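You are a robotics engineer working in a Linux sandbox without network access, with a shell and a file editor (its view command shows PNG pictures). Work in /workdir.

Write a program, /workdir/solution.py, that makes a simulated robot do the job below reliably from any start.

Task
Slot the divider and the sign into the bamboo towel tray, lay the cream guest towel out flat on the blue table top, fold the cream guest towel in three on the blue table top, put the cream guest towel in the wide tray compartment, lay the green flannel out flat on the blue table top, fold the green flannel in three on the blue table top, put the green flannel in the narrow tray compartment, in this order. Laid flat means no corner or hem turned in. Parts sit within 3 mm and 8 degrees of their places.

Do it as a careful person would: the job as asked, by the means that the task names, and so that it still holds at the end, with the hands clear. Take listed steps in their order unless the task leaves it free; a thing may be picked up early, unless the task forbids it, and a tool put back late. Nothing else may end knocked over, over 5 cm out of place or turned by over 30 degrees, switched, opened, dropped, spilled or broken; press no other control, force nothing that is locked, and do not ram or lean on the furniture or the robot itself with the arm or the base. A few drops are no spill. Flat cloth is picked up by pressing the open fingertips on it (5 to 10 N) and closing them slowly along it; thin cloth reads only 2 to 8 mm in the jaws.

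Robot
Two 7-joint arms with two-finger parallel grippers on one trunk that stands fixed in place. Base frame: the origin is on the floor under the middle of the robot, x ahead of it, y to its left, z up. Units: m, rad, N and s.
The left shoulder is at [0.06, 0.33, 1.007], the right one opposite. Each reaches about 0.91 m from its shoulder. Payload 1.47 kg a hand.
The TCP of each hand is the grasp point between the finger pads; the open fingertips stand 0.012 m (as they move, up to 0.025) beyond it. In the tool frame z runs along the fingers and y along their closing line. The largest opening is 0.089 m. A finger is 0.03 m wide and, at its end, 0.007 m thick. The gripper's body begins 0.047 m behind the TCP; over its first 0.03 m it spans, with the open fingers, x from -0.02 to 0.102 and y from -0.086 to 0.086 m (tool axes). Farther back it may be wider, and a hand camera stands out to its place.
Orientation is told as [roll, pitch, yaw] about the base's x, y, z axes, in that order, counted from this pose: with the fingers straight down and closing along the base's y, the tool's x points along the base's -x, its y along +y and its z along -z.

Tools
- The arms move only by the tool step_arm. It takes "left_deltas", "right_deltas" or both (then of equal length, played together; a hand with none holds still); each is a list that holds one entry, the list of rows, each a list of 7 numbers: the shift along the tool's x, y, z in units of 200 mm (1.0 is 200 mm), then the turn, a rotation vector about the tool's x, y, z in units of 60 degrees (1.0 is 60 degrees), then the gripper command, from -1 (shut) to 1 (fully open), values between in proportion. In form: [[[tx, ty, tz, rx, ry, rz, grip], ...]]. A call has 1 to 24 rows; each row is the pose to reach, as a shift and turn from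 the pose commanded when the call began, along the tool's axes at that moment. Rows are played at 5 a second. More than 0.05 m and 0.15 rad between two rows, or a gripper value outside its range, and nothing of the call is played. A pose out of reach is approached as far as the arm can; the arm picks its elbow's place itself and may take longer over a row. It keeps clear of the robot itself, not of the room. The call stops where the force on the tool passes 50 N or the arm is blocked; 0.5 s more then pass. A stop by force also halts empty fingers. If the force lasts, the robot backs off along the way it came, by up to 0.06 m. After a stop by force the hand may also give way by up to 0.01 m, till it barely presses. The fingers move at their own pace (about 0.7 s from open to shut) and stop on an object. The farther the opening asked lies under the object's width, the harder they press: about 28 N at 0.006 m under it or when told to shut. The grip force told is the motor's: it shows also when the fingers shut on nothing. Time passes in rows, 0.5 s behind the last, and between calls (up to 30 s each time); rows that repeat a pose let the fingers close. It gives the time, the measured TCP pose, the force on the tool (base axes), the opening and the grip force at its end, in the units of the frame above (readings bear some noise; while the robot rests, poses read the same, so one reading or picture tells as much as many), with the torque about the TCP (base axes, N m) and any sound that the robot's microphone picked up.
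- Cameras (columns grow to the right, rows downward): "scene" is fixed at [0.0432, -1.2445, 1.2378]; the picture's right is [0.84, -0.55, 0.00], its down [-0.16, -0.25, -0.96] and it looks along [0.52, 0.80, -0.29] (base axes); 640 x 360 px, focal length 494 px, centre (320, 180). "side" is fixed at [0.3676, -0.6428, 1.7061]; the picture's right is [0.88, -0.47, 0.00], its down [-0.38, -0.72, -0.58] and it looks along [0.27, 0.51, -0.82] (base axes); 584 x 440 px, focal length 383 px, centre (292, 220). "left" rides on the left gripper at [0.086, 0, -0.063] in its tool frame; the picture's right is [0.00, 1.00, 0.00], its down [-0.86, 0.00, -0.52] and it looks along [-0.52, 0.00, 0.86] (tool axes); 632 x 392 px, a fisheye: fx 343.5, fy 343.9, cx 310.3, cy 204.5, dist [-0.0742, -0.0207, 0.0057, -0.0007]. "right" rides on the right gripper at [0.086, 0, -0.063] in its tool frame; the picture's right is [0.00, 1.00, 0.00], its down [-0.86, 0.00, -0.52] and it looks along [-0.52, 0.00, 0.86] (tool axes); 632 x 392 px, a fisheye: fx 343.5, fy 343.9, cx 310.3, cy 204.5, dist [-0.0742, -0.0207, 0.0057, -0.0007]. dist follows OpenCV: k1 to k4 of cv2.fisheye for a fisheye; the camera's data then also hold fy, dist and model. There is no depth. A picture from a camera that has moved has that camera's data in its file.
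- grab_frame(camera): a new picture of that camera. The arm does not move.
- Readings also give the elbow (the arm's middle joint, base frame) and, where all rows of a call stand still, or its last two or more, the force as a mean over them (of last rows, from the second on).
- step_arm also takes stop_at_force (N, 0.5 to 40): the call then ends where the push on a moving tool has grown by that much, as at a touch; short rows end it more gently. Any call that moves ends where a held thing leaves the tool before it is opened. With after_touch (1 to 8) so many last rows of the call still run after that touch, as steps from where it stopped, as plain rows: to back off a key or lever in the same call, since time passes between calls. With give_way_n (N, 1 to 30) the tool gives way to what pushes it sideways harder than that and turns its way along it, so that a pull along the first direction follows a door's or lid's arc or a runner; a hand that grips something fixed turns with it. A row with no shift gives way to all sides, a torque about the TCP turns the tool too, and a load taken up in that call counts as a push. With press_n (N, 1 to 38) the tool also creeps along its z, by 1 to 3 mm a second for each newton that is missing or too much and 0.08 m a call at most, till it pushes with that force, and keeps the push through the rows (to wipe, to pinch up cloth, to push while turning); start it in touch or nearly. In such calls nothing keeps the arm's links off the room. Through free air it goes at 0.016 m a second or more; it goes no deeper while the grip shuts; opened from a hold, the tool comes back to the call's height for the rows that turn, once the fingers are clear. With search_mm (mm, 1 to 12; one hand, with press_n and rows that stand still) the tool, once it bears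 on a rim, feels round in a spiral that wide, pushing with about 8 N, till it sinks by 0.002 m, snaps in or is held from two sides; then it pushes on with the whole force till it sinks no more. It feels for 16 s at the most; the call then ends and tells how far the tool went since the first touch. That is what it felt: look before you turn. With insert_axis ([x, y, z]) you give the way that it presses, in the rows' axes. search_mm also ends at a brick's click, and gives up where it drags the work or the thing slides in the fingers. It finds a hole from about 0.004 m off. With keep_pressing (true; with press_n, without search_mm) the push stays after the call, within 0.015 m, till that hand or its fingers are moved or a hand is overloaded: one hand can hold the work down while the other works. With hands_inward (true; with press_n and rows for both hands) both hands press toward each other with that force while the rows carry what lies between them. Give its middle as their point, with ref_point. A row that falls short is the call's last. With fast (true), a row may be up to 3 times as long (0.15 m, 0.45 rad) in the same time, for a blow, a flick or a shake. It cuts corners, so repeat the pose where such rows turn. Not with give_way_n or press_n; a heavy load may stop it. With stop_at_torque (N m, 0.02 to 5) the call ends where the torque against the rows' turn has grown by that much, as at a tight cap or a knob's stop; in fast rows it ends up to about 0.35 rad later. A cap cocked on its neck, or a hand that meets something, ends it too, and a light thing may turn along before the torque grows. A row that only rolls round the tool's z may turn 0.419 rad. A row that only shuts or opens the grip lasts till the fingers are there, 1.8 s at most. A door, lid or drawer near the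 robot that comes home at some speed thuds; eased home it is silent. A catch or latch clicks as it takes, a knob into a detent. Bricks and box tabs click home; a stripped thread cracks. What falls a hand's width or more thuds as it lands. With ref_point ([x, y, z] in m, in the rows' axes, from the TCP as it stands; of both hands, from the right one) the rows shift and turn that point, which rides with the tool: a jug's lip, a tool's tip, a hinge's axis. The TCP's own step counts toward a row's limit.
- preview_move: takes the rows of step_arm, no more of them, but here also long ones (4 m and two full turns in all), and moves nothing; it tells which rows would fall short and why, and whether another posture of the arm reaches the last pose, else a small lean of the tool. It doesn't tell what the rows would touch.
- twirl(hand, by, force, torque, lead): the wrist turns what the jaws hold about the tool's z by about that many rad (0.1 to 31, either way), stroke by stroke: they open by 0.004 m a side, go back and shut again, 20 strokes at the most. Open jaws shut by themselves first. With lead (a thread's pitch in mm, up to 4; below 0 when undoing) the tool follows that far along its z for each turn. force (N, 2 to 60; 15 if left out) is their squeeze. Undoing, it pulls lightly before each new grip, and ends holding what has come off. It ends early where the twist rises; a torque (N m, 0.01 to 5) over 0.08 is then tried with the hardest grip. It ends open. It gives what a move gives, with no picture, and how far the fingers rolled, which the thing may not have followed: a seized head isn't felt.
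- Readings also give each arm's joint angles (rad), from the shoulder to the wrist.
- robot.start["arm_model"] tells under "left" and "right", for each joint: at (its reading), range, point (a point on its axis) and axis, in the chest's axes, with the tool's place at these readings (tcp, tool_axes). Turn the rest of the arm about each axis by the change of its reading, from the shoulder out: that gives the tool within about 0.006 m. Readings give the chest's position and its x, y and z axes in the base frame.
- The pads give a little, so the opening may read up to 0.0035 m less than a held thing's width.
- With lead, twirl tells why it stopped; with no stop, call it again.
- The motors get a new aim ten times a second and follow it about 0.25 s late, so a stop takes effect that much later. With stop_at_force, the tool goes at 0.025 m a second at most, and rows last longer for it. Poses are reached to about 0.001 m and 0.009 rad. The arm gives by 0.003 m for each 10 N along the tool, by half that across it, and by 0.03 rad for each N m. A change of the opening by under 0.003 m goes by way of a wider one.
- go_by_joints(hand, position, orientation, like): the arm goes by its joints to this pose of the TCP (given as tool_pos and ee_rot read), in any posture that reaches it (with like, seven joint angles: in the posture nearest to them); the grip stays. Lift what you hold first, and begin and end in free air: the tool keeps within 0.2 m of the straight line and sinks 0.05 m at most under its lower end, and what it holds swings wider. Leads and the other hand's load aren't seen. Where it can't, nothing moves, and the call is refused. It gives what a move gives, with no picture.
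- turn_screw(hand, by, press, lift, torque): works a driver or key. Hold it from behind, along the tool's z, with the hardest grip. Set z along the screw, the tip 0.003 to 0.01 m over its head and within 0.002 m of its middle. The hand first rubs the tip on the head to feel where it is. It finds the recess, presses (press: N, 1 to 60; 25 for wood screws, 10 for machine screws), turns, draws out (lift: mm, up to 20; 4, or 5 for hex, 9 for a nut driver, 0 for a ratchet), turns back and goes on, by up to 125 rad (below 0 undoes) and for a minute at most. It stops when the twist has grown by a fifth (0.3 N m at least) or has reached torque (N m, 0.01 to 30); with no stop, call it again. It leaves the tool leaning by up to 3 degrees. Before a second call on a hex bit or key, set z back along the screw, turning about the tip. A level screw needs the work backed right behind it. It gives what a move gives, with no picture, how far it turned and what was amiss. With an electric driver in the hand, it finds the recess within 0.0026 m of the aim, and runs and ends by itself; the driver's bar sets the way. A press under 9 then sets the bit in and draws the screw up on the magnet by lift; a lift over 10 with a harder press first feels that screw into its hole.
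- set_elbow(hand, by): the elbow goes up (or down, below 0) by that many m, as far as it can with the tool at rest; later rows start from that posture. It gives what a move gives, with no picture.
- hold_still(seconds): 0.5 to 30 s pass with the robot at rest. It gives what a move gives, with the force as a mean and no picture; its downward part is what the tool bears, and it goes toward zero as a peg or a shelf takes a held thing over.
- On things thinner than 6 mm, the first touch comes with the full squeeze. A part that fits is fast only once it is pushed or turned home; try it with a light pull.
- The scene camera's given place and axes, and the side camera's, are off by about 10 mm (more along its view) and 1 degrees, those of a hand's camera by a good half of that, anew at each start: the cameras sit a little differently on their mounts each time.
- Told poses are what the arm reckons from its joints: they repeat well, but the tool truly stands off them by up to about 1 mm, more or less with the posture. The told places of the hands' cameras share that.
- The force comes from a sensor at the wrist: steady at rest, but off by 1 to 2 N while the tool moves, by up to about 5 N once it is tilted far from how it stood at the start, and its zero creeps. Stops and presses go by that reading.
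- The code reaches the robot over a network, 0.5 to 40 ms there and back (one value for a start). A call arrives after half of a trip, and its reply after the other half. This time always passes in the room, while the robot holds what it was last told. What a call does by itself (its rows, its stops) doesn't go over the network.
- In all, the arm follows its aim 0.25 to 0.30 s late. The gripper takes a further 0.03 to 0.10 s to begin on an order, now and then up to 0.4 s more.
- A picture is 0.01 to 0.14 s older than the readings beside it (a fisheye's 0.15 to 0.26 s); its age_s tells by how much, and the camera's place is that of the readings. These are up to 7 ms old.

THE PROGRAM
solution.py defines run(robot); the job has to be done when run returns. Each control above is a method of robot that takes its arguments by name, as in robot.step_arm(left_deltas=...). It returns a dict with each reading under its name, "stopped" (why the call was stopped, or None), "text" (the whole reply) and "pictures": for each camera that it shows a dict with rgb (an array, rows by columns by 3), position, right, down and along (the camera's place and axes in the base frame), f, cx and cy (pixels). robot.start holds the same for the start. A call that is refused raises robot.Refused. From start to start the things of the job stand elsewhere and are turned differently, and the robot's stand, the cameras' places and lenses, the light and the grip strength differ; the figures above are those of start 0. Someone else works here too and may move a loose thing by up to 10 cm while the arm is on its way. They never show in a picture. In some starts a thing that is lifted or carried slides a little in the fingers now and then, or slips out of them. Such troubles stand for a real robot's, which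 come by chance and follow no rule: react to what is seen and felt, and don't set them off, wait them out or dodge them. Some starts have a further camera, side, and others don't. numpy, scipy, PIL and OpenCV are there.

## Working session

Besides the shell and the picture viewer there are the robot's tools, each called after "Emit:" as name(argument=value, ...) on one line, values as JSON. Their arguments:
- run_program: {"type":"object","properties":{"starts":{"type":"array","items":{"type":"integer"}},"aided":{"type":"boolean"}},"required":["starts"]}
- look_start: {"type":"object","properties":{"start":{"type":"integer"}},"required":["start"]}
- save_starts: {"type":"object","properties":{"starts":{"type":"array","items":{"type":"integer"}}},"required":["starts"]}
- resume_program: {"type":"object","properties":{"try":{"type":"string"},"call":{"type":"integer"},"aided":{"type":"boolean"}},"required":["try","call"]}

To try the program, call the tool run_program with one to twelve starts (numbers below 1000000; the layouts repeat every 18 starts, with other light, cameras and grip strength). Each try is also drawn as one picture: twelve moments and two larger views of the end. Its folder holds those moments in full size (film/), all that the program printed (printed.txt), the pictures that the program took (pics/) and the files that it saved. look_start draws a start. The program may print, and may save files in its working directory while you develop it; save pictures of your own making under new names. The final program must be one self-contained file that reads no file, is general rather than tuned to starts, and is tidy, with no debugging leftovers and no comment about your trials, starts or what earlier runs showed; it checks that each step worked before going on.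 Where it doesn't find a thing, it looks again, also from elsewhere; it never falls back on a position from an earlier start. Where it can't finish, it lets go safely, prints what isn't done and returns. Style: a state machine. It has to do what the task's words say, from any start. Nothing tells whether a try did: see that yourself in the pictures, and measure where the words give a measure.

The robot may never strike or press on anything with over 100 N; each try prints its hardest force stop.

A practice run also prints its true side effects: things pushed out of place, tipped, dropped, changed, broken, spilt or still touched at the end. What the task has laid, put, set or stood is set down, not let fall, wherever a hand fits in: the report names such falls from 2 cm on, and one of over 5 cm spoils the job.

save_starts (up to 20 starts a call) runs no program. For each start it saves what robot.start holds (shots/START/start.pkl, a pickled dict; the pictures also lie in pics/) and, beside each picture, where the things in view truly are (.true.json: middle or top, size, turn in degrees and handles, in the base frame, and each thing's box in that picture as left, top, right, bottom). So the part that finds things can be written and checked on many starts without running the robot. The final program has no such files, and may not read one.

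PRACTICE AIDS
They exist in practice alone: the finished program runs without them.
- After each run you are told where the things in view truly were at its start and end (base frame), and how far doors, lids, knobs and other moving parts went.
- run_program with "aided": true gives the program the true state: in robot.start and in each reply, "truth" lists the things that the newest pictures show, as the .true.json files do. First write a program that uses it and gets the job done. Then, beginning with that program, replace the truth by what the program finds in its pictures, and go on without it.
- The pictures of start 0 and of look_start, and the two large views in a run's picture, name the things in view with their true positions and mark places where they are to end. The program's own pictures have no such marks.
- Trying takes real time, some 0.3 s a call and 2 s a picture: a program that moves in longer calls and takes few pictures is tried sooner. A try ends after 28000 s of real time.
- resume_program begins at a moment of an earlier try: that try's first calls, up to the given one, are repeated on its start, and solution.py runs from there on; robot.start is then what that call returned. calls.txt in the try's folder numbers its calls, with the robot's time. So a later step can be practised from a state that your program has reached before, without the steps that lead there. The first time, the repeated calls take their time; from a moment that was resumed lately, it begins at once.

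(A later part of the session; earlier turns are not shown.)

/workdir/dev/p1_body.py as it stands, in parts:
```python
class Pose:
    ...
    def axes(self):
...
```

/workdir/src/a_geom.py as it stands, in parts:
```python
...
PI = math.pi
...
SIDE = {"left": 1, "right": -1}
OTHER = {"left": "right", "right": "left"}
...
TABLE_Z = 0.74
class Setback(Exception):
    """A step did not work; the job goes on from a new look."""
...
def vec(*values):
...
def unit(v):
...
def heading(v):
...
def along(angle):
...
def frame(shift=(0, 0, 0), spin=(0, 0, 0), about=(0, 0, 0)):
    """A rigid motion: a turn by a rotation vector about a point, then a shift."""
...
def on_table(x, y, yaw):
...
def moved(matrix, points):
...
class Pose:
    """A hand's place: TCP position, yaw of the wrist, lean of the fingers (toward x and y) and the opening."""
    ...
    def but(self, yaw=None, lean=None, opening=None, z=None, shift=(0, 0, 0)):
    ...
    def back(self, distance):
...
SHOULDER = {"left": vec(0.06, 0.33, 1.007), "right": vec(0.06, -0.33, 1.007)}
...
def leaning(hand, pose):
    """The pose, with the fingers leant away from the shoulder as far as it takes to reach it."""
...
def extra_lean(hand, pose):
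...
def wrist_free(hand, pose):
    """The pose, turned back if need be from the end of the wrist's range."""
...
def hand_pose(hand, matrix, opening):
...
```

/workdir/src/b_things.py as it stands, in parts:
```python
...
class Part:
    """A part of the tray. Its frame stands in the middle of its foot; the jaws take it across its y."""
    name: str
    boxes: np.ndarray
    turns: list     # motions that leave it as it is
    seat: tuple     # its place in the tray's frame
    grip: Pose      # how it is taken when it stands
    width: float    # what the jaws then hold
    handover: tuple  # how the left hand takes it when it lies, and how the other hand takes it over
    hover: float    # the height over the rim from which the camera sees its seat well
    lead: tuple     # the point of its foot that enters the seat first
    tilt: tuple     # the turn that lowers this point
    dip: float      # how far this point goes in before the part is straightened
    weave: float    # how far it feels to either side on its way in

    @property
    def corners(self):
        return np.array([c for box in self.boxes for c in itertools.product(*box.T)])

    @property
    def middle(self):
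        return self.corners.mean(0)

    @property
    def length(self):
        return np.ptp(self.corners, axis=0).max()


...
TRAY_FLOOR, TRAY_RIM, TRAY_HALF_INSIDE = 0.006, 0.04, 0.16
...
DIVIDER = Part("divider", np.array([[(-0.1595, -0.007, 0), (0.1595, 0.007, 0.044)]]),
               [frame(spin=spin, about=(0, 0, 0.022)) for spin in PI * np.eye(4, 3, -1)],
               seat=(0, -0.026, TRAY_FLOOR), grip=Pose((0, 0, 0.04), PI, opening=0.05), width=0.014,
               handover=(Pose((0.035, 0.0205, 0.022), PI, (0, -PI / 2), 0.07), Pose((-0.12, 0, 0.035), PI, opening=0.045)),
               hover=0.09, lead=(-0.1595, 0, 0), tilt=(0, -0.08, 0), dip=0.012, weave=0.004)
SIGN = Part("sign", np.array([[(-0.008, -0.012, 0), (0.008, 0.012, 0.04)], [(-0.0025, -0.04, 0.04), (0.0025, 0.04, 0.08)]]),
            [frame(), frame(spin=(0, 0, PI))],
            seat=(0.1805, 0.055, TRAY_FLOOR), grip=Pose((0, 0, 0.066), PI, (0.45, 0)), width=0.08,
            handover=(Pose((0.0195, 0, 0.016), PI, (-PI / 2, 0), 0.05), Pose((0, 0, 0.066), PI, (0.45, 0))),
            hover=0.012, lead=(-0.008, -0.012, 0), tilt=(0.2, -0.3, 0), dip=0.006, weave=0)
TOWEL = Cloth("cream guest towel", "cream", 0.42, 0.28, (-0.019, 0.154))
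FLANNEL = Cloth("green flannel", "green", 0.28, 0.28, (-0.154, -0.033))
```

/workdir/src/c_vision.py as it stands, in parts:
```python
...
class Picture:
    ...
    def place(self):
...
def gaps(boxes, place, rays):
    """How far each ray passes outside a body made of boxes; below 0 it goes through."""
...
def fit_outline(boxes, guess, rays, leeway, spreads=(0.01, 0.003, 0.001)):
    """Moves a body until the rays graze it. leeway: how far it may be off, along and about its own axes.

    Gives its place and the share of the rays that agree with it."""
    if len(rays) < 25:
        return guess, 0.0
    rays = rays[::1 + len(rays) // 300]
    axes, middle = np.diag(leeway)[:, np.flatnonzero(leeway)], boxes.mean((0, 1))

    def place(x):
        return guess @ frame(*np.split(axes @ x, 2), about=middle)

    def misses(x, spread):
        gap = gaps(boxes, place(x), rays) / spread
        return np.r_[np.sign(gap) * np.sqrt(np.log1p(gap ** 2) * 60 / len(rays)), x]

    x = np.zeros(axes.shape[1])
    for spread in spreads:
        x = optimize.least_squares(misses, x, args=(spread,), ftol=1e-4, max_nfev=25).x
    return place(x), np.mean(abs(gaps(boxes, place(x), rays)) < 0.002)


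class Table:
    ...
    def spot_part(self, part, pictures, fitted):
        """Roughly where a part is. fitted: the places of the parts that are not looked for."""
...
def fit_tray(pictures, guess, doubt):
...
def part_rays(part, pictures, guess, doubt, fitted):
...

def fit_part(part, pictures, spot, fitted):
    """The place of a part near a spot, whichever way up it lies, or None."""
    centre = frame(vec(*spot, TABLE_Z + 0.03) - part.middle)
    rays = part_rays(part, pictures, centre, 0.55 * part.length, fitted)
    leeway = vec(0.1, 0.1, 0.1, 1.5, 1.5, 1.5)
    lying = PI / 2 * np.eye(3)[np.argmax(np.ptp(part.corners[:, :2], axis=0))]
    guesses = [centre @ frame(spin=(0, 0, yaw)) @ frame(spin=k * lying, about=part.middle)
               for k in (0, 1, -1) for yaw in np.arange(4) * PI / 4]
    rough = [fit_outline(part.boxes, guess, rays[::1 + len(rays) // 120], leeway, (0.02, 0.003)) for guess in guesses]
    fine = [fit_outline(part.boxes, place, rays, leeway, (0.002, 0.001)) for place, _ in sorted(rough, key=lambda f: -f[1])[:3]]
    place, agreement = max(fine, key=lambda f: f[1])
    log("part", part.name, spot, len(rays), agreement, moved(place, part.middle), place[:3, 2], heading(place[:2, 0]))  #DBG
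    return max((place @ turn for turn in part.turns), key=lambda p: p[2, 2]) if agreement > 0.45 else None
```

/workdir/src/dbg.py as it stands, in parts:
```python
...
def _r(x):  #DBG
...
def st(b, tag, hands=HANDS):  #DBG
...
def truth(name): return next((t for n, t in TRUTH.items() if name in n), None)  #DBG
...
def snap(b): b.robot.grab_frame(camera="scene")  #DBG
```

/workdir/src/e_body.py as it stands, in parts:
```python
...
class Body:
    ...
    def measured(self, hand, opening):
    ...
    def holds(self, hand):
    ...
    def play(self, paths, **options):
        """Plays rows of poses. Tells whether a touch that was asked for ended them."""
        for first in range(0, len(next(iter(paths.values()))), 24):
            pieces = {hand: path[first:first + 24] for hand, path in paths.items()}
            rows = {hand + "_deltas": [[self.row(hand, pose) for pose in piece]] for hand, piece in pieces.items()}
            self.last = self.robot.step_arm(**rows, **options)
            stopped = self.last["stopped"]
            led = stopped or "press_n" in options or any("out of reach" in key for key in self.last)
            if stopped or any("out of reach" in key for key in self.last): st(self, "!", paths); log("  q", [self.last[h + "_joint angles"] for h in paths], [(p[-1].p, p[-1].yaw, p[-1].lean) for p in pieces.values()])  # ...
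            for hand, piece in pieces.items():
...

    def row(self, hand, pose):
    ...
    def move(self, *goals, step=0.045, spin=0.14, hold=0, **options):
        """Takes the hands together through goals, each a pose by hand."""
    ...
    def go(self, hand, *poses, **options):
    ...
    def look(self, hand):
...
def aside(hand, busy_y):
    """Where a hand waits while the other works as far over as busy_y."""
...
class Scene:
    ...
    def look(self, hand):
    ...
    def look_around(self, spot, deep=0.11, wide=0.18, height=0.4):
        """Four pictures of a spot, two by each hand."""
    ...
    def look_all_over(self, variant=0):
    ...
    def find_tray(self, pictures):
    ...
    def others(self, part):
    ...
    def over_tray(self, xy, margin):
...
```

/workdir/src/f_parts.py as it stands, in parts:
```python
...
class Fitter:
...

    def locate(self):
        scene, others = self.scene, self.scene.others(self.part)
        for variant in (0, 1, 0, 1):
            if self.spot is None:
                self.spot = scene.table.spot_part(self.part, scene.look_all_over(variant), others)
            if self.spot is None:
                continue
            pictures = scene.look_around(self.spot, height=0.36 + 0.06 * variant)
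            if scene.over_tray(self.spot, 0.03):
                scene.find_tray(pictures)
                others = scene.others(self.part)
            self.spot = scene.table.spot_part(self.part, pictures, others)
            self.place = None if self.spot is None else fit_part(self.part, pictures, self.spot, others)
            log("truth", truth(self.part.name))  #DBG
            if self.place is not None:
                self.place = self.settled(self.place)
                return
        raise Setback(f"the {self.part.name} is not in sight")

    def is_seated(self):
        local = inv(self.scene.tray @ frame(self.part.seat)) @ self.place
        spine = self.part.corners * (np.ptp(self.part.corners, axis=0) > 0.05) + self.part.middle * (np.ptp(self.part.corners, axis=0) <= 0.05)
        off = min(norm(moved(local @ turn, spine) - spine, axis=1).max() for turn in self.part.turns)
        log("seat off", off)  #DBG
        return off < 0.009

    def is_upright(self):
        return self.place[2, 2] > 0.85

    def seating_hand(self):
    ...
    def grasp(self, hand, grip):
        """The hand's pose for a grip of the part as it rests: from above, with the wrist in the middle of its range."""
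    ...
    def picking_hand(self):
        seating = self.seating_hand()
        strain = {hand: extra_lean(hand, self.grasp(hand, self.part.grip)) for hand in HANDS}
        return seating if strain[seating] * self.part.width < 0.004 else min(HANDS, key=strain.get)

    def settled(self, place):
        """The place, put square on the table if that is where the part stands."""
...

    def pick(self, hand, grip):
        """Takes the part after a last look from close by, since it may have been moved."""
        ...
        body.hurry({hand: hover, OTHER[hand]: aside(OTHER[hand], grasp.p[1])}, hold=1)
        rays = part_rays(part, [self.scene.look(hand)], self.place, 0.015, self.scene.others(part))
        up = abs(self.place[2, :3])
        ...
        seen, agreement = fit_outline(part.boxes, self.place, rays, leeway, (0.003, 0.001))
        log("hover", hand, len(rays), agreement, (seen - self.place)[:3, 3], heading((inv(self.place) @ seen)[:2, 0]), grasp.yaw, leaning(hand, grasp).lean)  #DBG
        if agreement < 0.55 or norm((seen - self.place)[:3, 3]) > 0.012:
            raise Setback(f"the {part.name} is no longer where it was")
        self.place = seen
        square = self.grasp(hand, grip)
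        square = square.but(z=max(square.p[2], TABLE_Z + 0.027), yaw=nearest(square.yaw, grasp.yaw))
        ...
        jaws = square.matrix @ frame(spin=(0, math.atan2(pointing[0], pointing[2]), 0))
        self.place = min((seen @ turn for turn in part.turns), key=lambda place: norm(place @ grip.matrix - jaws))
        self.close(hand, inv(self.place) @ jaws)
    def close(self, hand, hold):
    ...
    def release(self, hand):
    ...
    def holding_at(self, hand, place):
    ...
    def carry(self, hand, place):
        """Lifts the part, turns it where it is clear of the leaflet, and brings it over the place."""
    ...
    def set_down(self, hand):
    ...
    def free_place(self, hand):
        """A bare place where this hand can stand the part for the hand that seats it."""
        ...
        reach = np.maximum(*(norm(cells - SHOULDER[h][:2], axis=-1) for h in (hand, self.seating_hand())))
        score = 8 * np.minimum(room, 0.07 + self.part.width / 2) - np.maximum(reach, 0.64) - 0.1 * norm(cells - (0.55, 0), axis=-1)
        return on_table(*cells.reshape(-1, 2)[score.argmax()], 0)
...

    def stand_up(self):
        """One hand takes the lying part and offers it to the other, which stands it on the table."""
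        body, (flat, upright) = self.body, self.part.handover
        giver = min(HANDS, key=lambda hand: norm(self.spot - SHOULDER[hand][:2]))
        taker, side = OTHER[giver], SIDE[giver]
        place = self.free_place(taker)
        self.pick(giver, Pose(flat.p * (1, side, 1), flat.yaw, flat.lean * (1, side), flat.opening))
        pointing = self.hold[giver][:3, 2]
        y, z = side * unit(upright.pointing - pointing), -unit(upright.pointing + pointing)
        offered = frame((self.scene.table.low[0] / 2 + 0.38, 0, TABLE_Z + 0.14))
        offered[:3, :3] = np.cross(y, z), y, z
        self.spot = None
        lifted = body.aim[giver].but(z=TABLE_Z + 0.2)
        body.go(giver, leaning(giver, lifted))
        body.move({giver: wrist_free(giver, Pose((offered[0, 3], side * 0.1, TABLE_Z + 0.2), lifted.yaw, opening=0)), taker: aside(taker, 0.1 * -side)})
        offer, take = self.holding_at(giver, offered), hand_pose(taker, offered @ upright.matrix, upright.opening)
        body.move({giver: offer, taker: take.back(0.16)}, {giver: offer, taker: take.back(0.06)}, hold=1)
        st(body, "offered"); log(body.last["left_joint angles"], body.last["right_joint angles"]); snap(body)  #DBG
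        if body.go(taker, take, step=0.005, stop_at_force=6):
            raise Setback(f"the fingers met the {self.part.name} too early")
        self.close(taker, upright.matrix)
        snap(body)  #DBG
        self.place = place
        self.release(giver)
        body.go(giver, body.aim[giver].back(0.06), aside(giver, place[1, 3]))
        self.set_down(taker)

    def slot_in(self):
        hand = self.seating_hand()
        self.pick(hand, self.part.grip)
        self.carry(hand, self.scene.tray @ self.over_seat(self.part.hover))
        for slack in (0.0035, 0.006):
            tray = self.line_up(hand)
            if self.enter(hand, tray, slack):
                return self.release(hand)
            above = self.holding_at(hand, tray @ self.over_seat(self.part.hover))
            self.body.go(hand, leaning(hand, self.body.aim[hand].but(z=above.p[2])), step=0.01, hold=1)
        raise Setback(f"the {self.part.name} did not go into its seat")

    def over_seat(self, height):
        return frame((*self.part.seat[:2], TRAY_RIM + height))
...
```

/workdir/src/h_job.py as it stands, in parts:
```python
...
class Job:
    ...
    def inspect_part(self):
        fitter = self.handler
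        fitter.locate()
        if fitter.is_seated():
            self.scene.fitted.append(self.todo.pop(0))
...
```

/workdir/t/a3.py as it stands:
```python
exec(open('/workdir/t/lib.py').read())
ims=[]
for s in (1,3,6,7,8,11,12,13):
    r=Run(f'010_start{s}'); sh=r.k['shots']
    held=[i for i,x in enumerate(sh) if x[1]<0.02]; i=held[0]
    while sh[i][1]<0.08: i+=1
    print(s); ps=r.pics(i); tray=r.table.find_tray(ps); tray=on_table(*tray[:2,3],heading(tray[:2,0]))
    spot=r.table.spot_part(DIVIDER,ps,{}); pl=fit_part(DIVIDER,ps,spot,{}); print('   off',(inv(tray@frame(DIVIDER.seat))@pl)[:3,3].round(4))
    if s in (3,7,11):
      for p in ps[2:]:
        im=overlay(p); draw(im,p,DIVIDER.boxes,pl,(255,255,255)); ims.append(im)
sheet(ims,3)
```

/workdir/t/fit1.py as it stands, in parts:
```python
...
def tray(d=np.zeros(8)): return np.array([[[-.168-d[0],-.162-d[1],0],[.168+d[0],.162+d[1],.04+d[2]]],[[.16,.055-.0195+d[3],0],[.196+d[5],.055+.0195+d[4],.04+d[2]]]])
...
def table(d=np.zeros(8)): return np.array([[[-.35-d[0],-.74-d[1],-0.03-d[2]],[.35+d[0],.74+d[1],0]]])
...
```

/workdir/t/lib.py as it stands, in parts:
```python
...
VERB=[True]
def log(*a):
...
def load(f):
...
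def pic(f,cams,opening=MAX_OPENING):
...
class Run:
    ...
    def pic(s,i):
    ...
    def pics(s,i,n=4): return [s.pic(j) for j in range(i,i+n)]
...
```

View /workdir/pics/m.png

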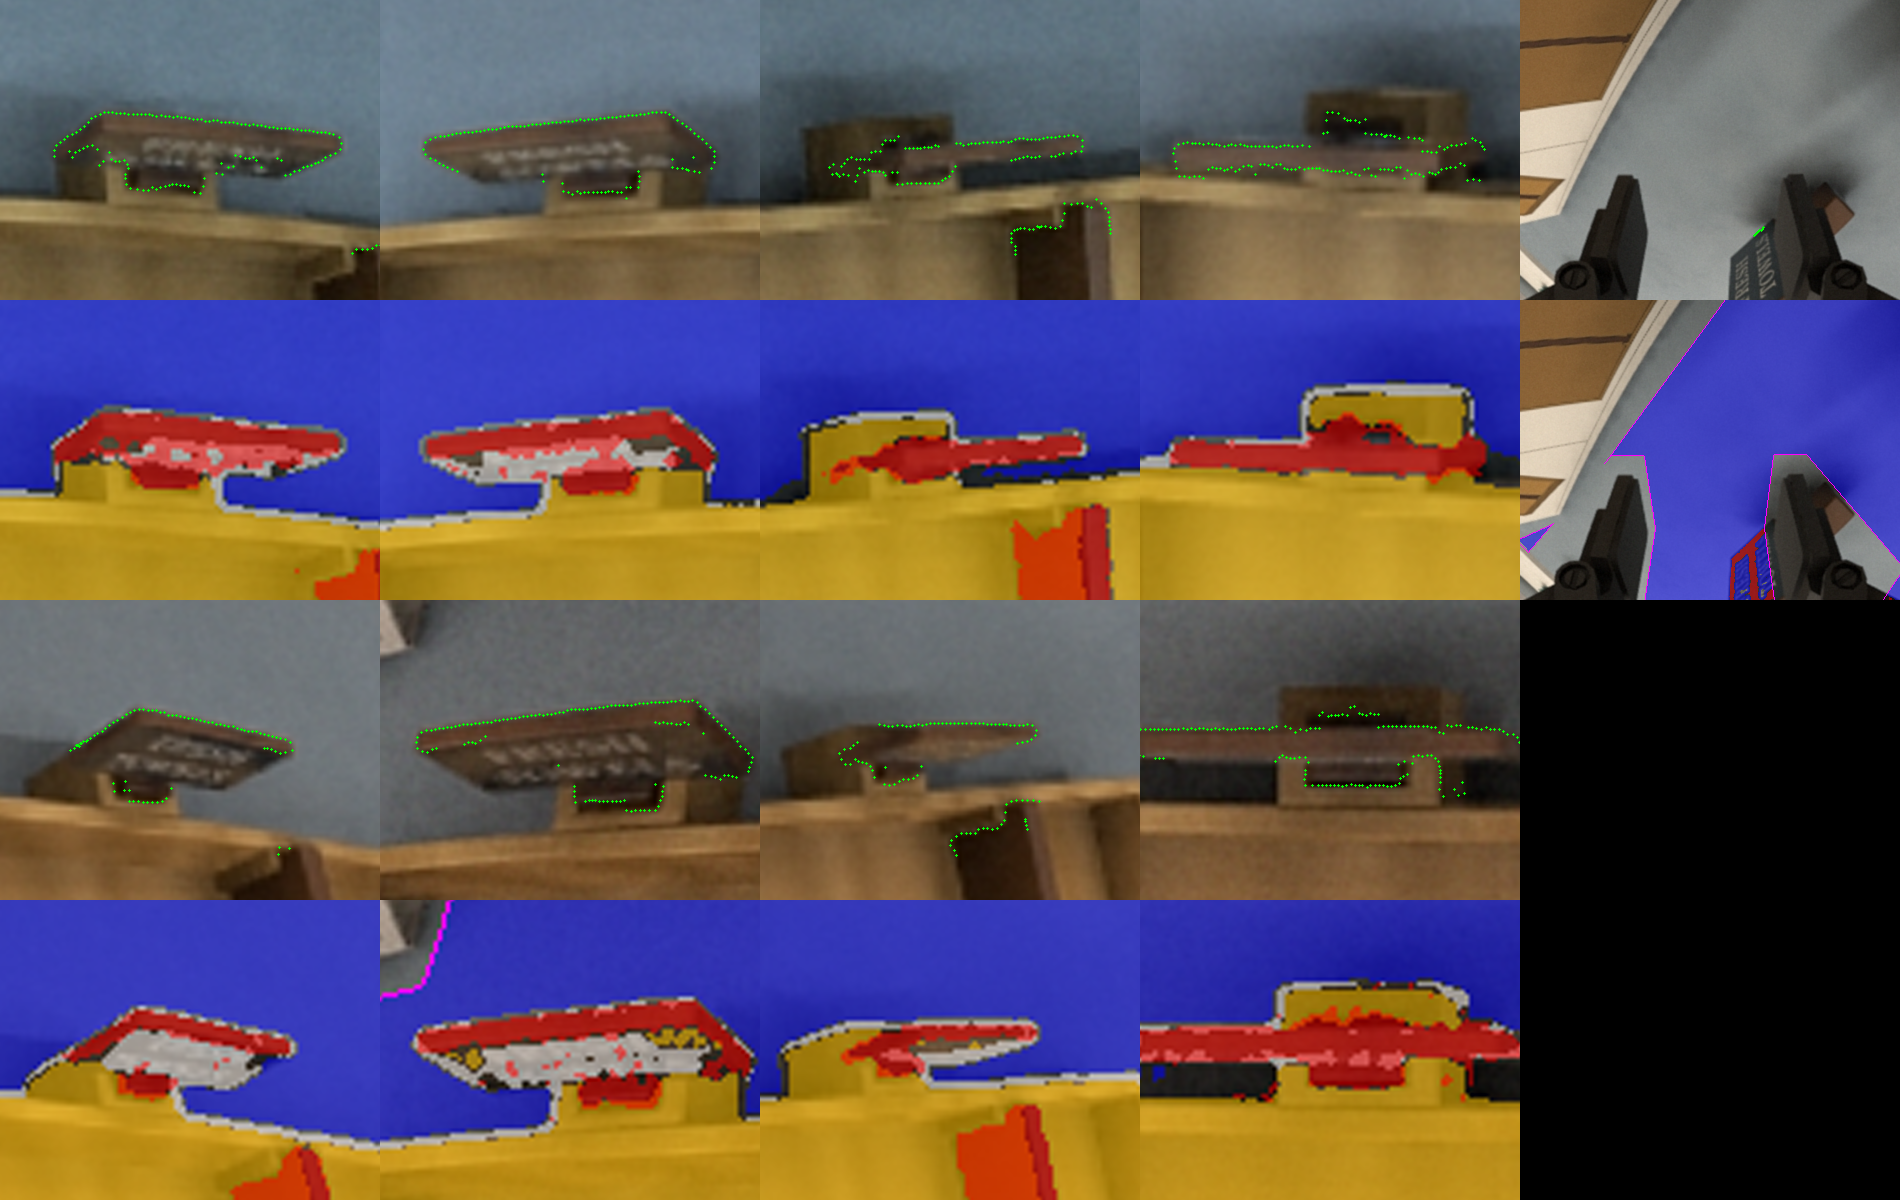

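```bash
cd /workdir && sed -i 's/\[(-0.0025, -0.04, 0.04), (0.0025, 0.04, 0.08)\]/[(-0.003, -0.04, 0.04), (0.003, 0.04, 0.08)]/' src/b_things.py && cat > t/a9.py <<'E'
exec(open('/workdir/t/lib.py').read())
VERB[0]=False
def test(part,ps,tray,shift,others,spin=(0,0,0)):
    seat=tray@frame(vec(*part.seat)+shift,spin); rays=part_rays(part,ps,seat,.03,others)
    pl,a=fit_outline(part.boxes,seat,rays,vec(.001,.001,.001,.005,.005,.005),(.003,.001)); return '%d %.2f %.1f'%(len(rays),a,1000*norm(moved(pl,part.corners)-moved(seat,part.corners),axis=1).max())
for s in (2,4,9):
    r=Run(f'011_start{s}'); n=len(r.files); ps=r.pics(n-4); o={DIVIDER:r.tray@frame(DIVIDER.seat)}
    print(s,[test(SIGN,ps,r.tray,d,o) for d in ((0,0,0),(0,0,-.034),(0,0,-.015),(.015,0,0),(-.03,0,0))])
for s in (1,3,6,7,8,11,12,13):
    r=Run(f'010_start{s}'); sh=r.k['shots']
    held=[i for i,x in enumerate(sh) if x[1]<0.02]; i=held[0]
    while sh[i][1]<0.08: i+=1
    ps=r.pics(i); tray=r.table.find_tray(ps); tray=on_table(*tray[:2,3],heading(tray[:2,0]))
    print(s,[test(DIVIDER,ps,tray,d,{}) for d in ((0,0,0),(0,0,-.034),(0,.02,0))],test(DIVIDER,ps,tray,(0,0,-.017),{},(0,.1,0)))
E
python3 t/a9.py; grep -h "part sign" runs/01[01]*/log.txt | cut -c9-120
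```

```text
2 ['463 0.67 2.1', '463 0.28 2.9', '463 0.44 2.7', '462 0.14 1.2', '377 0.03 3.0']
4 ['520 0.64 1.4', '520 0.16 1.3', '520 0.33 1.8', '520 0.14 3.3', '498 0.00 4.3']
9 ['516 0.52 0.6', '516 0.21 1.8', '516 0.39 1.8', '516 0.12 3.8', '461 0.03 4.7']
1 ['1952 0.85 1.3', '1952 0.01 3.3', '1952 0.00 2.5'] 1952 0.28 4.7
3 ['2130 0.91 4.0', '2130 0.00 0.2', '2134 0.03 1.8'] 2130 0.15 4.9
6 ['1936 0.68 1.4', '1936 0.02 3.1', '1931 0.12 5.3'] 1936 0.25 5.4
7 ['2010 0.95 2.0', '2005 0.02 2.3', '2010 0.00 1.1'] 2010 0.26 3.9
8 ['1990 0.83 1.5', '1990 0.01 2.6', '1990 0.01 3.5'] 1990 0.24 4.6
11 ['2133 0.92 0.7', '2133 0.01 1.8', '2127 0.01 0.1'] 2133 0.22 3.9
12 ['2029 0.93 2.0', '2029 0.01 2.1', '2025 0.01 3.6'] 2029 0.16 5.1
13 ['2032 0.93 2.7', '2032 0.01 2.0', '2032 0.02 1.8'] 2032 0.17 5.4
part sign [0.7685, -0.023] 727 0.5679 [0.7673, -0.021, 0.777] [-0.014, -0.0665, 0.9977] 2.7537
part sign [0.7507, -0.0229] 581 0.7045 [0.733, -0.0246, 0.7495] [-0.9843, -0.1526, -0.0881] -2.2099
part sign [0.7513, -0.0227] 538 0.4944 [0.7352, -0.0272, 0.7603] [-0.8783, -0.2327, 0.4177] -0.7796
part sign [0.7, 0.08] 808 0.6704 [0.6987, 0.0812, 0.7786] [-0.0004, -0.0075, 1.0] 0.0293
part sign [0.7, 0.08] 812 0.6753 [0.6989, 0.0822, 0.7808] [-0.0074, 0.0134, 0.9999] 0.031
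part sign [0.78, -0.14] 689 0.787 [0.7805, -0.1452, 0.7729] [-0.0033, 0.7985, 0.602] 0.0061
part sign [0.78, -0.1375] 692 0.684 [0.7802, -0.1426, 0.7754] [0.0141, 0.8078, 0.5893] -0.0101
part sign [0.78, -0.1425] 690 0.7957 [0.7808, -0.145, 0.7722] [0.0029, 0.806, 0.5919] -0.0005
part sign [0.7044, -0.1086] 786 0.7176 [0.7034, -0.1082, 0.7794] [-0.0112, 0.0062, 0.9999] -0.4196
part sign [0.7905, -0.6182] 463 0.6983 [0.7893, -0.6237, 0.7817] [0.0216, -0.0105, 0.9997] 0.0007
part sign [0.7115, 0.328] 727 0.6996 [0.711, 0.3276, 0.7812] [-0.0099, -0.0066, 0.9999] -0.6716
part sign [0.5525, 0.05] 892 0.4933 [0.5533, 0.0522, 0.7793] [-0.0041, -0.0217, 0.9998] -0.0114
part sign [0.55, 0.0475] 890 0.4882 [0.5513, 0.051, 0.7798] [-0.0008, -0.0291, 0.9996] -0.0115
part sign [0.7718, 0.2651] 691 0.7056 [0.773, 0.2656, 0.783] [0.0016, -0.0035, 1.0] -0.1373
part sign [0.55, 0.0] 872 0.6804 [0.5493, -0.0009, 0.7809] [0.0, -0.0045, 1.0] 3.1291
part sign [0.7875, -0.325] 597 0.6355 [0.784, -0.3259, 0.7934] [0.0148, -0.0392, 0.9991] -0.0158
part sign [0.4506, -0.3085] 120 0.575 [0.5027, -0.27, 0.8315] [-0.5975, 0.5493, -0.5842] 0.2648
part sign [0.52, 0.27] 0 0.0 [0.52, 0.27, 0.77] [0.0, 0.0, 1.0] 0.0
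part sign [0.78, -0.33] 520 0.7192 [0.7775, -0.3321, 0.7908] [0.0145, 0.0213, 0.9997] -0.0011
part sign [0.8007, 0.0137] 822 0.6496 [0.7997, 0.0112, 0.7786] [-0.0002, 0.0007, 1.0] 0.3087
part sign [0.7979, 0.0127] 840 0.675 [0.7968, 0.0108, 0.7809] [-0.0037, -0.0073, 1.0] 0.3098
part sign [0.7941, 0.0156] 849 0.6678 [0.7931, 0.0146, 0.7805] [-0.0067, -0.0031, 1.0] 0.3141
part sign [0.6476, 0.0682] 878 0.471 [0.6468, 0.072, 0.7794] [-0.0052, -0.0019, 1.0] -0.1804
part sign [0.7925, -0.415] 516 0.6008 [0.7884, -0.4191, 0.7871] [0.0363, -0.0178, 0.9992] -3.1233
```

```bash
cd /workdir && python3 - <<'E'
p='src/c_vision.py'; s=open(p).read()
s=s.replace('''    return place(x), np.mean(abs(gaps(boxes, place(x), rays)) < 0.002)
''','''    gap = gaps(boxes, place(x), rays)
    return place(x), np.sum(abs(gap) < 0.002) / np.where(gap < -0.002, 0.4, 1).sum()
''').replace('''Gives its place and the share of the rays that agree with it."""''','''Gives its place and the share of the rays that agree with it; those through it count less, as print has edges too."""''')
open(p,'w').write(s)
E
python3 t/a9.py | head -5; cat > t/a10.py <<'E'
exec(open('/workdir/t/lib.py').read())
import re
VERB[0]=False
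for n in ['010_start1']+[f'011_start{s}' for s in (0,2,3,4,8,9)]:
    r=Run(n); sh=r.k['shots']; spots=[(eval(m[0]),eval(m[1])) for m in re.findall(r'part sign (\[.*?\]) \d\d\d [\d.]+ (\[.*?\])',open(r.dir+'/log.txt').read())]
    i=16; j=0
    while i+4<=len(sh) and j<len(spots):
        if [x[0] for x in sh[i:i+4]]==['left','right']*2:
            e=np.mean([json.load(open(f[:-4]+'.json'))['position'] for f in r.files[i:i+4]],0)
            if abs(e[1]-spots[j][0][1])<.03 and e[2]<1.18 and norm(e[:2]-spots[j][0])<.08:
                ps=r.pics(i); VERB[0]=True; print(n,i,end=''); pl=fit_part(SIGN,ps,vec(*spots[j][0]),{}); VERB[0]=False; j+=1
                if pl is not None and i+4<len(r.files):
                    p=r.pic(i+4); o=[]
                    if norm(p.tool[:3,3]-pl[:3,3])<.2:
                      for d in ((0,0,0),(0,.015,0),(.015,0,0),(0,.04,0),(.04,0,0)):
                        g=pl@frame(d); rays=part_rays(SIGN,[p],g,.03,{}); up=abs(pl[2,:3]); q,a=fit_outline(SIGN.boxes,g,rays,np.r_[.003*(1.2-up),.03*up],(.003,.001)); o.append('%d %.2f %.1f'%(len(rays),a,1000*norm((q-pl)[:3,3])))
                      print('        hover',o)
            i+=4
        else: i+=1
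E
python3 t/a10.py
```

```text
2 ['463 0.78 2.1', '463 0.31 2.9', '463 0.49 2.7', '462 0.18 1.2', '377 0.03 3.0']
4 ['520 0.81 1.4', '520 0.19 1.3', '520 0.42 1.8', '520 0.17 3.3', '498 0.00 4.3']
9 ['516 0.66 0.6', '516 0.24 1.8', '516 0.46 1.8', '516 0.15 3.8', '461 0.03 4.7']
1 ['1952 0.93 1.3', '1952 0.01 3.3', '1952 0.00 2.5'] 1952 0.37 4.7
3 ['2130 0.95 4.0', '2130 0.01 0.2', '2134 0.04 1.8'] 2130 0.20 4.9
010_start1 23    part sign [0.7685, -0.023] 727 0.7383 [0.7671, -0.0208, 0.7786] [-0.024, -0.0481, 0.9986] 2.7638
        hover ['409 0.86 1.8', '409 0.87 2.7', '409 0.86 1.9', '357 0.61 20.8', '224 0.70 12.1']
010_start1 32    part sign [0.7507, -0.0229] 581 0.8376 [0.7329, -0.0246, 0.7495] [-0.9844, -0.153, -0.0869] -2.1141
010_start1 36    part sign [0.7513, -0.0227] 538 0.6297 [0.7351, -0.0272, 0.7604] [-0.8775, -0.2323, 0.4195] -0.7891
011_start0 22    part sign [0.7, 0.08] 808 0.8333 [0.6988, 0.081, 0.7776] [-0.0025, -0.0115, 0.9999] -3.1151
        hover ['374 0.95 0.3', '374 0.94 0.4', '374 0.98 0.4', '327 0.61 20.1', '98 0.41 19.7']
011_start0 29    part sign [0.7, 0.08] 812 0.8364 [0.699, 0.0821, 0.7801] [-0.0069, 0.0149, 0.9999] 0.0304
        hover ['385 0.87 2.0', '385 0.87 1.6', '385 0.87 2.0', '329 0.56 23.4', '59 0.71 16.1']
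011_start0 38    part sign [0.78, -0.14] 689 0.893 [0.7807, -0.1454, 0.7723] [-0.0074, 0.8026, 0.5964] -3.1357
011_start0 47    part sign [0.78, -0.1375] 692 0.8493 [0.7803, -0.1437, 0.7739] [0.0169, 0.8101, 0.586] 3.129
011_start0 56    part sign [0.78, -0.1425] 690 0.8907 [0.7811, -0.1453, 0.7712] [0.0006, 0.8121, 0.5835] 3.1392
011_start2 22    part sign [0.7044, -0.1086] 786 0.8573 [0.7034, -0.1083, 0.7788] [-0.0101, 0.0068, 0.9999] 2.7212
        hover ['411 0.81 4.0', '411 0.81 3.9', '411 0.81 4.1', '359 0.52 26.6', '320 0.48 17.5']
011_start3 22    part sign [0.7115, 0.328] 727 0.8435 [0.7111, 0.3276, 0.7809] [-0.0132, -0.0083, 0.9999] -0.666
011_start3 31    part sign [0.5525, 0.05] 892 0.6301 [0.5533, 0.0522, 0.7786] [-0.0044, -0.0214, 0.9998] -0.0195
        hover ['409 0.82 0.7', '409 0.82 0.3', '409 0.82 0.7', '359 0.58 22.7', '81 0.53 15.9']
011_start3 38    part sign [0.55, 0.0475] 890 0.6774 [0.5512, 0.0509, 0.7789] [0.0012, -0.0339, 0.9994] -0.0192
        hover ['402 0.85 3.7', '402 0.85 3.3', '402 0.85 3.7', '343 0.57 21.9', '124 0.88 13.1']
011_start4 22    part sign [0.7718, 0.2651] 691 0.844 [0.7732, 0.266, 0.7819] [0.0027, 0.0056, 1.0] -0.1384
011_start4 31    part sign [0.55, 0.0] 872 0.8312 [0.5492, -0.0011, 0.7801] [0.0023, -0.0003, 1.0] -0.0134
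        hover ['405 0.90 0.6', '405 0.90 0.7', '405 0.89 0.5', '353 0.66 18.1', '56 0.77 15.6']
011_start4 44    part sign [0.7875, -0.325] 712 0.5864 [0.778, -0.3322, 0.7886] [0.0397, 0.0742, 0.9965] -0.004
011_start4 53    part sign [0.4506, -0.3085] 438 0.368 [0.4569, -0.3478, 0.8075] [0.2472, -0.7873, 0.5649] 3.0341
011_start8 22    part sign [0.8007, 0.0137] 822 0.8178 [0.7999, 0.0112, 0.778] [-0.0033, -0.0074, 1.0] 0.3029
        hover ['398 1.00 1.7', '398 1.00 1.5', '398 1.00 1.6', '341 0.57 23.9', '55 0.78 15.1']
011_start8 29    part sign [0.7979, 0.0127] 840 0.8363 [0.797, 0.0108, 0.7803] [-0.0115, -0.0141, 0.9998] 0.3046
        hover ['401 0.79 3.9', '401 0.78 4.2', '401 0.79 3.8', '368 0.55 24.4', '48 0.90 13.8']
011_start8 36    part sign [0.7941, 0.0156] 849 0.8296 [0.7933, 0.0146, 0.7798] [-0.0115, -0.0095, 0.9999] 0.3106
011_start9 22    part sign [0.6476, 0.0682] 878 0.6922 [0.6469, 0.0718, 0.7788] [-0.0044, -0.0031, 1.0] -0.1765
        hover ['358 0.86 0.3', '358 0.86 0.4', '358 0.86 0.2', '319 0.66 20.4', '61 0.77 16.3']
```

```bash
cd /workdir && python3 - <<'E'
p='src/c_vision.py'; s=open(p).read()
s=s.replace("leeway: how far it may be off, along and about its own axes.","leeway: how far it may be off, along and about x, y and z.")
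s=s.replace("[:, np.flatnonzero(leeway)], boxes.mean((0, 1))","[:, np.flatnonzero(leeway)], moved(guess, boxes.mean((0, 1)))")
s=s.replace("return guess @ frame(*np.split(axes @ x, 2), about=middle)","return frame(*np.split(axes @ x, 2), about=middle) @ guess")
s=s.replace("if len(rays) < 25:","if len(rays) < 80:")
old=s[s.index("def fit_part("):]
s=s.replace(old,'''def fit_part(part, pictures, spot, fitted):
    """The place of a part near a spot, or None. Its ways of resting on the table are likelier than any other."""
    rays = part_rays(part, pictures, frame(vec(*spot, TABLE_Z + 0.03) - part.middle), 0.55 * part.length, fitted)
    guesses = []
    for spin, yaw in itertools.product(part.rests, np.arange(8) * PI / 4):
        turned = frame(spin=(0, 0, yaw)) @ frame(spin=spin) @ frame(-part.middle)
        guesses.append(frame((*spot, TABLE_Z - moved(turned, part.corners)[:, 2].min())) @ turned)
    level, free = vec(0.1, 0.1, 0, 0, 0, 1), vec(0.1, 0.1, 0.1, 1, 1, 1)
    few = rays[::1 + len(rays) // 200]
    rough = sorted((fit_outline(part.boxes, guess, few, level, (0.02, 0.003)) for guess in guesses), key=lambda fit: -fit[1])
    resting = fit_outline(part.boxes, rough[0][0], rays, level, (0.002, 0.001))
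    propped = max((fit_outline(part.boxes, place, few, free) for place, _ in rough[:18:2]), key=lambda fit: fit[1])
    place, agreement = resting if resting[1] > propped[1] - 0.12 else propped
    log("part", part.name, spot, len(rays), resting[1], propped[1], moved(place, part.middle), place[:3, 2], heading(place[:2, 0]))  #DBG
    return max((place @ turn for turn in part.turns), key=lambda p: p[2, 2]) if agreement > 0.5 and len(rays) > 200 else None


''')
open(p,'w').write(s)

p='src/b_things.py'; s=open(p).read()
old=s[s.index("    seat: tuple "):s.index("    @property\n    def corners")]
s=s.replace(old,'''    rests: tuple    # the turns with which it can rest on a table
    seat: tuple     # its place in the tray's frame
    hover: tuple    # where it is held, from the mouth of its seat, for the camera to see both well
    grips: tuple    # for the left hand: the usual one, and those for when it has fallen
    offer: Pose     # the grip by which one hand takes it from the other

''').replace("Its frame stands in the middle of its foot; the jaws take it across its y.","Its frame stands in the middle of its foot.")
old=s[s.index("               seat=(0, -0.026"):s.index("SIGN = Part")]
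s=s.replace(old,'''               rests=((0, 0, 0), (PI / 2, 0, 0)), seat=(0, -0.026, TRAY_FLOOR), hover=(0, 0, 0.09),
               grips=(Pose((0, 0, 0.04), PI, opening=0.05), Pose((0.035, 0.0205, 0.022), PI, (0, -PI / 2), 0.07)),
               offer=Pose((-0.12, 0, 0.035), PI, opening=0.045))
''')
old=s[s.index("            seat=(0.1805"):s.index("TOWEL = Cloth")]
s=s.replace(old,'''            rests=((0, 0, 0), (0, 1.695, 0), (0.96, 0, 0)), seat=(0.1805, 0.055, TRAY_FLOOR), hover=(-0.025, 0, 0.016),
            grips=(Pose((0, 0, 0.066), PI, (0.45, 0)), Pose((0.0195, 0, 0.016), PI, (-PI / 2, 0), 0.05),
                   *(Pose((0, 0.024, 0.068), yaw, (0, -0.6), 0.04) for yaw in (PI / 2, -PI / 2))),
            offer=Pose((0, 0, 0.066), PI, (0.45, 0)))
''')
open(p,'w').write(s)

p='src/f_parts.py'; s=open(p).read()
def sub(a,b,new):
    global s
    s=s[:s.index(a)]+new+(s[s.index(b):] if b else '')
sub("    def locate(self):","    def is_upright",'''    def locate(self):
        """Finds the part. Tells whether it sits in its seat."""
        scene, part = self.scene, self.part
        for variant in (0, 1, 0, 1):
            if self.spot is None:
                self.spot = scene.table.spot_part(part, scene.look_all_over(variant), scene.others(part))
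            if self.spot is None:
                self.spot = moved(scene.tray, part.seat)[:2]
            pictures = scene.look_around(self.spot, height=0.36 + 0.06 * variant)
            log("truth", truth(self.part.name))  #DBG
            if scene.over_tray(self.spot, 0.03):
                scene.find_tray(pictures)
                if self.is_seated(pictures):
                    return True
            self.spot = scene.table.spot_part(part, pictures, scene.others(part))
            self.place = None if self.spot is None else fit_part(part, pictures, self.spot, scene.others(part))
            if self.place is not None:
                return False
        raise Setback(f"the {part.name} is not in sight")

    def is_seated(self, pictures):
        seat = self.scene.tray @ frame(self.part.seat)
        rays = part_rays(self.part, pictures, seat, 0.03, self.scene.others(self.part))
        _, agreement = fit_outline(self.part.boxes, seat, rays, vec(0.001, 0.001, 0.001, 0.005, 0.005, 0.005), (0.003, 0.001))
        log("seat", len(rays), agreement)  #DBG
        return agreement > 0.5

''')
s=s.replace("self.part.grip)","self.part.grips[0])").replace("strain[seating] * self.part.width < 0.004","strain[seating] < self.part.length - 0.04").replace("0.07 + self.part.width / 2","0.07 + self.part.corners[:, 1].max()")
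s=s.replace("self.place[2, 2] > 0.85","self.place[2, 2] > 0.95")
sub("    def settled(self","    def pick(self","")
sub("        rays = part_rays(part, [self.scene.look(hand)]","        log(\"hover\"",'''        rays = part_rays(part, [self.scene.look(hand)], self.place, 0.03, self.scene.others(part))
        seen, agreement = fit_outline(part.boxes, self.place, rays, vec(0.003, 0.003, 0.001, 0, 0, 0.03), (0.003, 0.001))
''')
sub("        if agreement < 0.55 or norm","        square = self.grasp",'''        shift = norm((seen - self.place)[:3, 3])
        if agreement < 0.55 or shift > 0.012:
            raise Setback(f"the {part.name} is no longer where it was")
        if shift > 0.005:
            self.place = seen
''')
s=s.replace("self.place = min((seen @ turn for","self.place = min((self.place @ turn for")
sub("    def stand_up(self):",None,'''    def stand_up(self):
        """Takes the fallen part by the grip that comes most nearly from above, and stands it on the table."""
        def strain(choice):
            pose = self.grasp(*choice)
            return norm(pose.lean) + 2 * extra_lean(choice[0], pose) + 0.1 * norm(pose.p - SHOULDER[choice[0]])

        hand, grip = min(((hand, Pose(grip.p * (1, side, 1), side * grip.yaw, grip.lean * (1, side), grip.opening))
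                          for hand, side in SIDE.items() for grip in self.part.grips), key=strain)
        lies_flat = norm(grip.lean) > 1
        place = self.free_place(OTHER[hand] if lies_flat else hand)
        self.pick(hand, grip)
        if lies_flat:
            hand = self.hand_over(hand, place)
        self.place = place
        self.set_down(hand)

    def hand_over(self, giver, place):
        """Offers the part to the other hand, which can stand it at the place. Gives that hand."""
        body, grip, taker, side = self.body, self.part.offer, OTHER[giver], SIDE[giver]
        pointing = self.hold[giver][:3, 2]
        y, z = side * unit(grip.pointing - pointing), -unit(grip.pointing + pointing)
        offered = frame((self.scene.table.low[0] / 2 + 0.38, 0, TABLE_Z + 0.14))
        offered[:3, :3] = np.cross(y, z), y, z
        self.spot = None
        lifted = body.aim[giver].but(z=TABLE_Z + 0.2)
        body.go(giver, leaning(giver, lifted))
        drawn_in = wrist_free(giver, Pose((offered[0, 3], side * 0.1, lifted.p[2]), lifted.yaw, opening=0))
        offer, take = self.holding_at(giver, offered), hand_pose(taker, offered @ grip.matrix, grip.opening)
        body.move({giver: drawn_in, taker: aside(taker, 0)}, {giver: offer, taker: aside(taker, 0)},
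                  {giver: offer, taker: take.back(0.16)}, {giver: offer, taker: take.back(0.05)}, hold=1)
        st(body, "offered"); log(body.last["left_joint angles"], body.last["right_joint angles"]); snap(body)  #DBG
        if body.go(taker, take, step=0.005, stop_at_force=6):
            raise Setback(f"the fingers met the {self.part.name} too early")
        self.close(taker, grip.matrix)
        snap(body)  #DBG
        self.place = place
        self.release(giver)
        body.go(giver, body.aim[giver].back(0.06), aside(giver, place[1, 3]))
        return taker

    def slot_in(self):
        hand = self.seating_hand()
        self.pick(hand, self.part.grips[0])
        for _ in range(2):
            self.carry(hand, self.scene.tray @ self.over_seat(*self.part.hover))
            tray = self.line_up(hand)
            if (self.enter_slots if self.part is DIVIDER else self.enter_socket)(hand, tray):
                return self.release(hand)
        raise Setback(f"the {self.part.name} did not go into its seat")

    def over_seat(self, x, y, z):
        return frame(vec(*self.part.seat[:2], TRAY_RIM) + (x, y, z))

    def line_up(self, hand):
        """Looks at the held part and its seat together. Gives the tray's place as that picture shows it."""
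        body, part, tray = self.body, self.part, self.scene.tray
        for _ in range(3):
            picture, tool = self.scene.look(hand), body.measured(hand, 0).matrix
            fits = (fit_tray([picture], tray, doubt) for doubt in (0.012, 0.04, 0.13))
            before, tray = tray, next((fit for fit in fits if fit is not None), None)
            guess = tool @ inv(self.hold[hand])
            rays = part_rays(part, [picture], guess, 0.015, self.scene.others(part))
            held, agreement = fit_outline(part.boxes, guess, rays, vec(0.004, 0.003, 0.005, 0.003, 0.03, 0.003), (0.004, 0.001, 0.0002))
            if tray is None or agreement < 0.5 or not body.holds(hand):
                raise Setback(f"the {part.name} and its seat are not both in sight")
            self.hold[hand] = inv(held) @ tool
            self.scene.tray = on_table(*tray[:2, 3], heading(tray[:2, 0]))
            log("line", (inv(guess) @ held)[:3, 3], cv2.Rodrigues((inv(guess) @ held)[:3, :3])[0].ravel(), agreement, "seen", moved(held, part.middle), "tray z", tray[2, 3], truth(part.name))  #DBG
            if norm((tray - before)[:2, 3]) < 0.015:
                break
            body.go(hand, leaning(hand, self.holding_at(hand, tray @ self.over_seat(*part.hover))), step=0.02, hold=1)
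        return tray

    def push_home(self, hand, at_mouth):
        """Pushes the part straight down from the mouth of its seat. Tells whether it went in."""
        depth = TRAY_RIM - TRAY_FLOOR
        self.body.go(hand, at_mouth.but(shift=(0, 0, -depth - 0.006)), step=0.003, stop_at_force=7)
        st(self.body, "home %.4f" % (self.body.aim[hand].p[2] - at_mouth.p[2] + depth), [hand])  #DBG
        return at_mouth.p[2] - self.body.aim[hand].p[2] > 0.6 * depth

    def enter_slots(self, hand, tray):
        """Weaves the divider's near end into its slot, draws it against the wall and weaves the far end in after it."""
        body, part = self.body, self.part
        share = np.linspace(0, 1, 25)[1:]
        weaving = list(zip(share, 0.004 * np.sin(10 * PI * share)))

        def pose(x, y, z, pitch=-0.08, yaw=0.0):
            return self.holding_at(hand, tray @ self.over_seat(x, y, z) @ frame(spin=(0, pitch, yaw), about=(-part.length / 2, 0, 0)))

        body.go(hand, pose(0.004, 0, 0.008), step=0.02, spin=0.1)
        if body.play({hand: [pose(0.004, w, 0.006 - 0.018 * s) for s, w in weaving]}, stop_at_force=5):
            return False
        body.go(hand, pose(-0.003, 0, -0.012), step=0.002)
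        body.play({hand: [pose(-0.003 - 0.002 * s, 0, -0.012, 0.08 * (s - 1), 1.2 * w / part.length) for s, w in weaving]})
        return self.push_home(hand, pose(-0.005, 0, 0, 0))

    def enter_socket(self, hand, tray):
        """Tries the sign's foot lightly at points round the socket's middle, until it sinks in."""
        body = self.body

        def pose(xy, z):
            return self.holding_at(hand, tray @ self.over_seat(*xy, z))

        clear = 0.008
        for k in range(24):
            xy = 0.0006 * math.sqrt(k) * along(2.4 * k)
            body.go(hand, body.aim[hand].but(z=pose(xy, clear).p[2]), pose(xy, clear), step=0.01)
            body.go(hand, pose(xy, clear - 0.02), step=0.0012, stop_at_force=3.5)
            reached = body.aim[hand].p[2] - pose(xy, 0).p[2]
            st(body, "peck %d %.4f %s" % (k, reached, _r((body.measured(hand, 0).matrix @ inv(self.hold[hand]) - tray @ self.over_seat(0, 0, 0))[:2, 3])), [hand])  #DBG
            if reached < clear - 0.017:
                return self.push_home(hand, pose(xy, 0))
            clear = reached + 0.004
        return False


''')
open(p,'w').write(s)
p='src/h_job.py'; s=open(p).read()
s=s.replace('''        fitter.locate()
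        if fitter.is_seated():''','''        if fitter.locate():''')
open(p,'w').write(s)
p='src/e_body.py'; s=open(p).read()
s=s.replace('''            if stopped or any("out of reach" in key for key in self.last): st(''','''            if (stopped and "changed by as" not in stopped) or any("out of reach" in key for key in self.last): st(''')
open(p,'w').write(s)
E
sed -i 's/np.r_\[.003\*(1.2-up),.03\*up\]/vec(.003,.003,.001,0,0,.03)/' t/a10.py; time python3 t/a10.py | grep -v hover; python3 t/a3.py 2>&1 | grep -E "part|off" | head -6
cat > sh_log.sh <<'E'
#!/bin/bash
# sh_log.sh run pattern starts...
r=$1; p=$2; shift 2
for s in "$@"; do echo == $s; grep -E "$p" /workdir/runs/${r}_start$s/log.txt | cut -c9- | sed -e "s/stopped in row[^[]*by as m[uc]*/STOP/; s/'name.*'centre'//; s/'size.*'yaw'//; s/'foot_top.*//; s/out of reach, approached as far as the arm can/OOR/" | cut -c1-${W:-200}; done
E
chmod +x sh_log.sh
```

```text
010_start1 23    part sign [0.7685, -0.023] 727 0.7503 0.7 [0.7667, -0.0213, 0.78] [0.0, 0.0, 1.0] -0.3792
010_start1 32    part sign [0.7507, -0.0229] 581 0.8312 0.8418 [0.733, -0.0242, 0.7479] [-0.9829, -0.1364, -0.1239] 0.1379
010_start1 36    part sign [0.7513, -0.0227] 538 0.8135 0.8699 [0.7313, -0.0244, 0.7479] [-0.984, -0.1282, -0.1239] 0.1296
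011_start0 22    part sign [0.7, 0.08] 808 0.831 0.8256 [0.6986, 0.0811, 0.78] [0.0, 0.0, 1.0] 0.0271
011_start0 29    part sign [0.7, 0.08] 812 0.8387 0.8346 [0.6988, 0.0818, 0.78] [0.0, 0.0, 1.0] -3.1148
011_start0 38    part sign [0.78, -0.14] 689 0.8907 0.8863 [0.7805, -0.1453, 0.7728] [-0.0023, 0.8192, 0.5735] -3.1387
011_start0 47    part sign [0.78, -0.1375] 692 0.8594 0.8567 [0.7806, -0.1434, 0.7728] [0.013, 0.8191, 0.5735] 3.1257
011_start0 56    part sign [0.78, -0.1425] 690 0.9 0.8957 [0.7808, -0.1451, 0.7728] [0.0063, 0.8192, 0.5735] 3.1339
011_start2 22    part sign [0.7044, -0.1086] 786 0.864 0.854 [0.7033, -0.1083, 0.78] [0.0, 0.0, 1.0] -0.4239
011_start3 22    part sign [0.7115, 0.328] 727 0.8534 0.8457 [0.7112, 0.3278, 0.78] [0.0, 0.0, 1.0] -0.6639
011_start3 31    part sign [0.5525, 0.05] 892 0.6985 0.6406 [0.5529, 0.0515, 0.78] [0.0, 0.0, 1.0] -0.0248
011_start3 38    part sign [0.55, 0.0475] 890 0.7328 0.6362 [0.5511, 0.0503, 0.78] [0.0, 0.0, 1.0] -0.022
011_start4 22    part sign [0.7718, 0.2651] 691 0.814 0.8567 [0.7735, 0.2654, 0.78] [0.0, 0.0, 1.0] -0.1383
011_start4 31    part sign [0.55, 0.0] 872 0.8312 0.8273 [0.5493, -0.0012, 0.78] [0.0, 0.0, 1.0] -0.0134
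011_start4 44    part sign [0.7875, -0.325] 712 0.318 0.5862 [0.7781, -0.3309, 0.7875] [0.0265, -0.0141, 0.9996] -0.0168
011_start4 53    part sign [0.4506, -0.3085] 438 0.178 0.3734 [0.4589, -0.3484, 0.8074] [0.257, -0.8118, 0.5243] -0.1605
011_start8 22    part sign [0.8007, 0.0137] 822 0.8178 0.8218 [0.7998, 0.0109, 0.78] [0.0, 0.0, 1.0] 0.3001
011_start8 29    part sign [0.7979, 0.0127] 840 0.8273 0.837 [0.7967, 0.0105, 0.78] [0.0, 0.0, 1.0] 0.3044
011_start8 36    part sign [0.7941, 0.0156] 849 0.8252 0.8284 [0.793, 0.0141, 0.78] [0.0, 0.0, 1.0] 0.3091
011_start9 22    part sign [0.6476, 0.0682] 878 0.7556 0.6641 [0.647, 0.0715, 0.78] [0.0, 0.0, 1.0] -0.1766
    part divider [0.5546, -0.6426] 1952 0.4199 0.9361 [0.5607, -0.651, 0.7667] [-0.0003, -0.0049, 1.0] 3.138
   off [-0.0001 -0.0008 -0.0013]
    part divider [0.5625, -0.2475] 2205 0.5301 0.9024 [0.5641, -0.2514, 0.7724] [-0.0077, -0.0227, 0.9997] -0.0019
   off [-0.0005  0.0004  0.0044]
    part divider [0.4617, -0.7434] 1936 0.7861 0.7715 [0.4627, -0.7497, 0.762] [0.0, 0.0, 1.0] 0.0008
   off [ 0.0021  0.003  -0.006 ]
real	0m30.181s
user	0m30.110s
sys	0m0.284s
```

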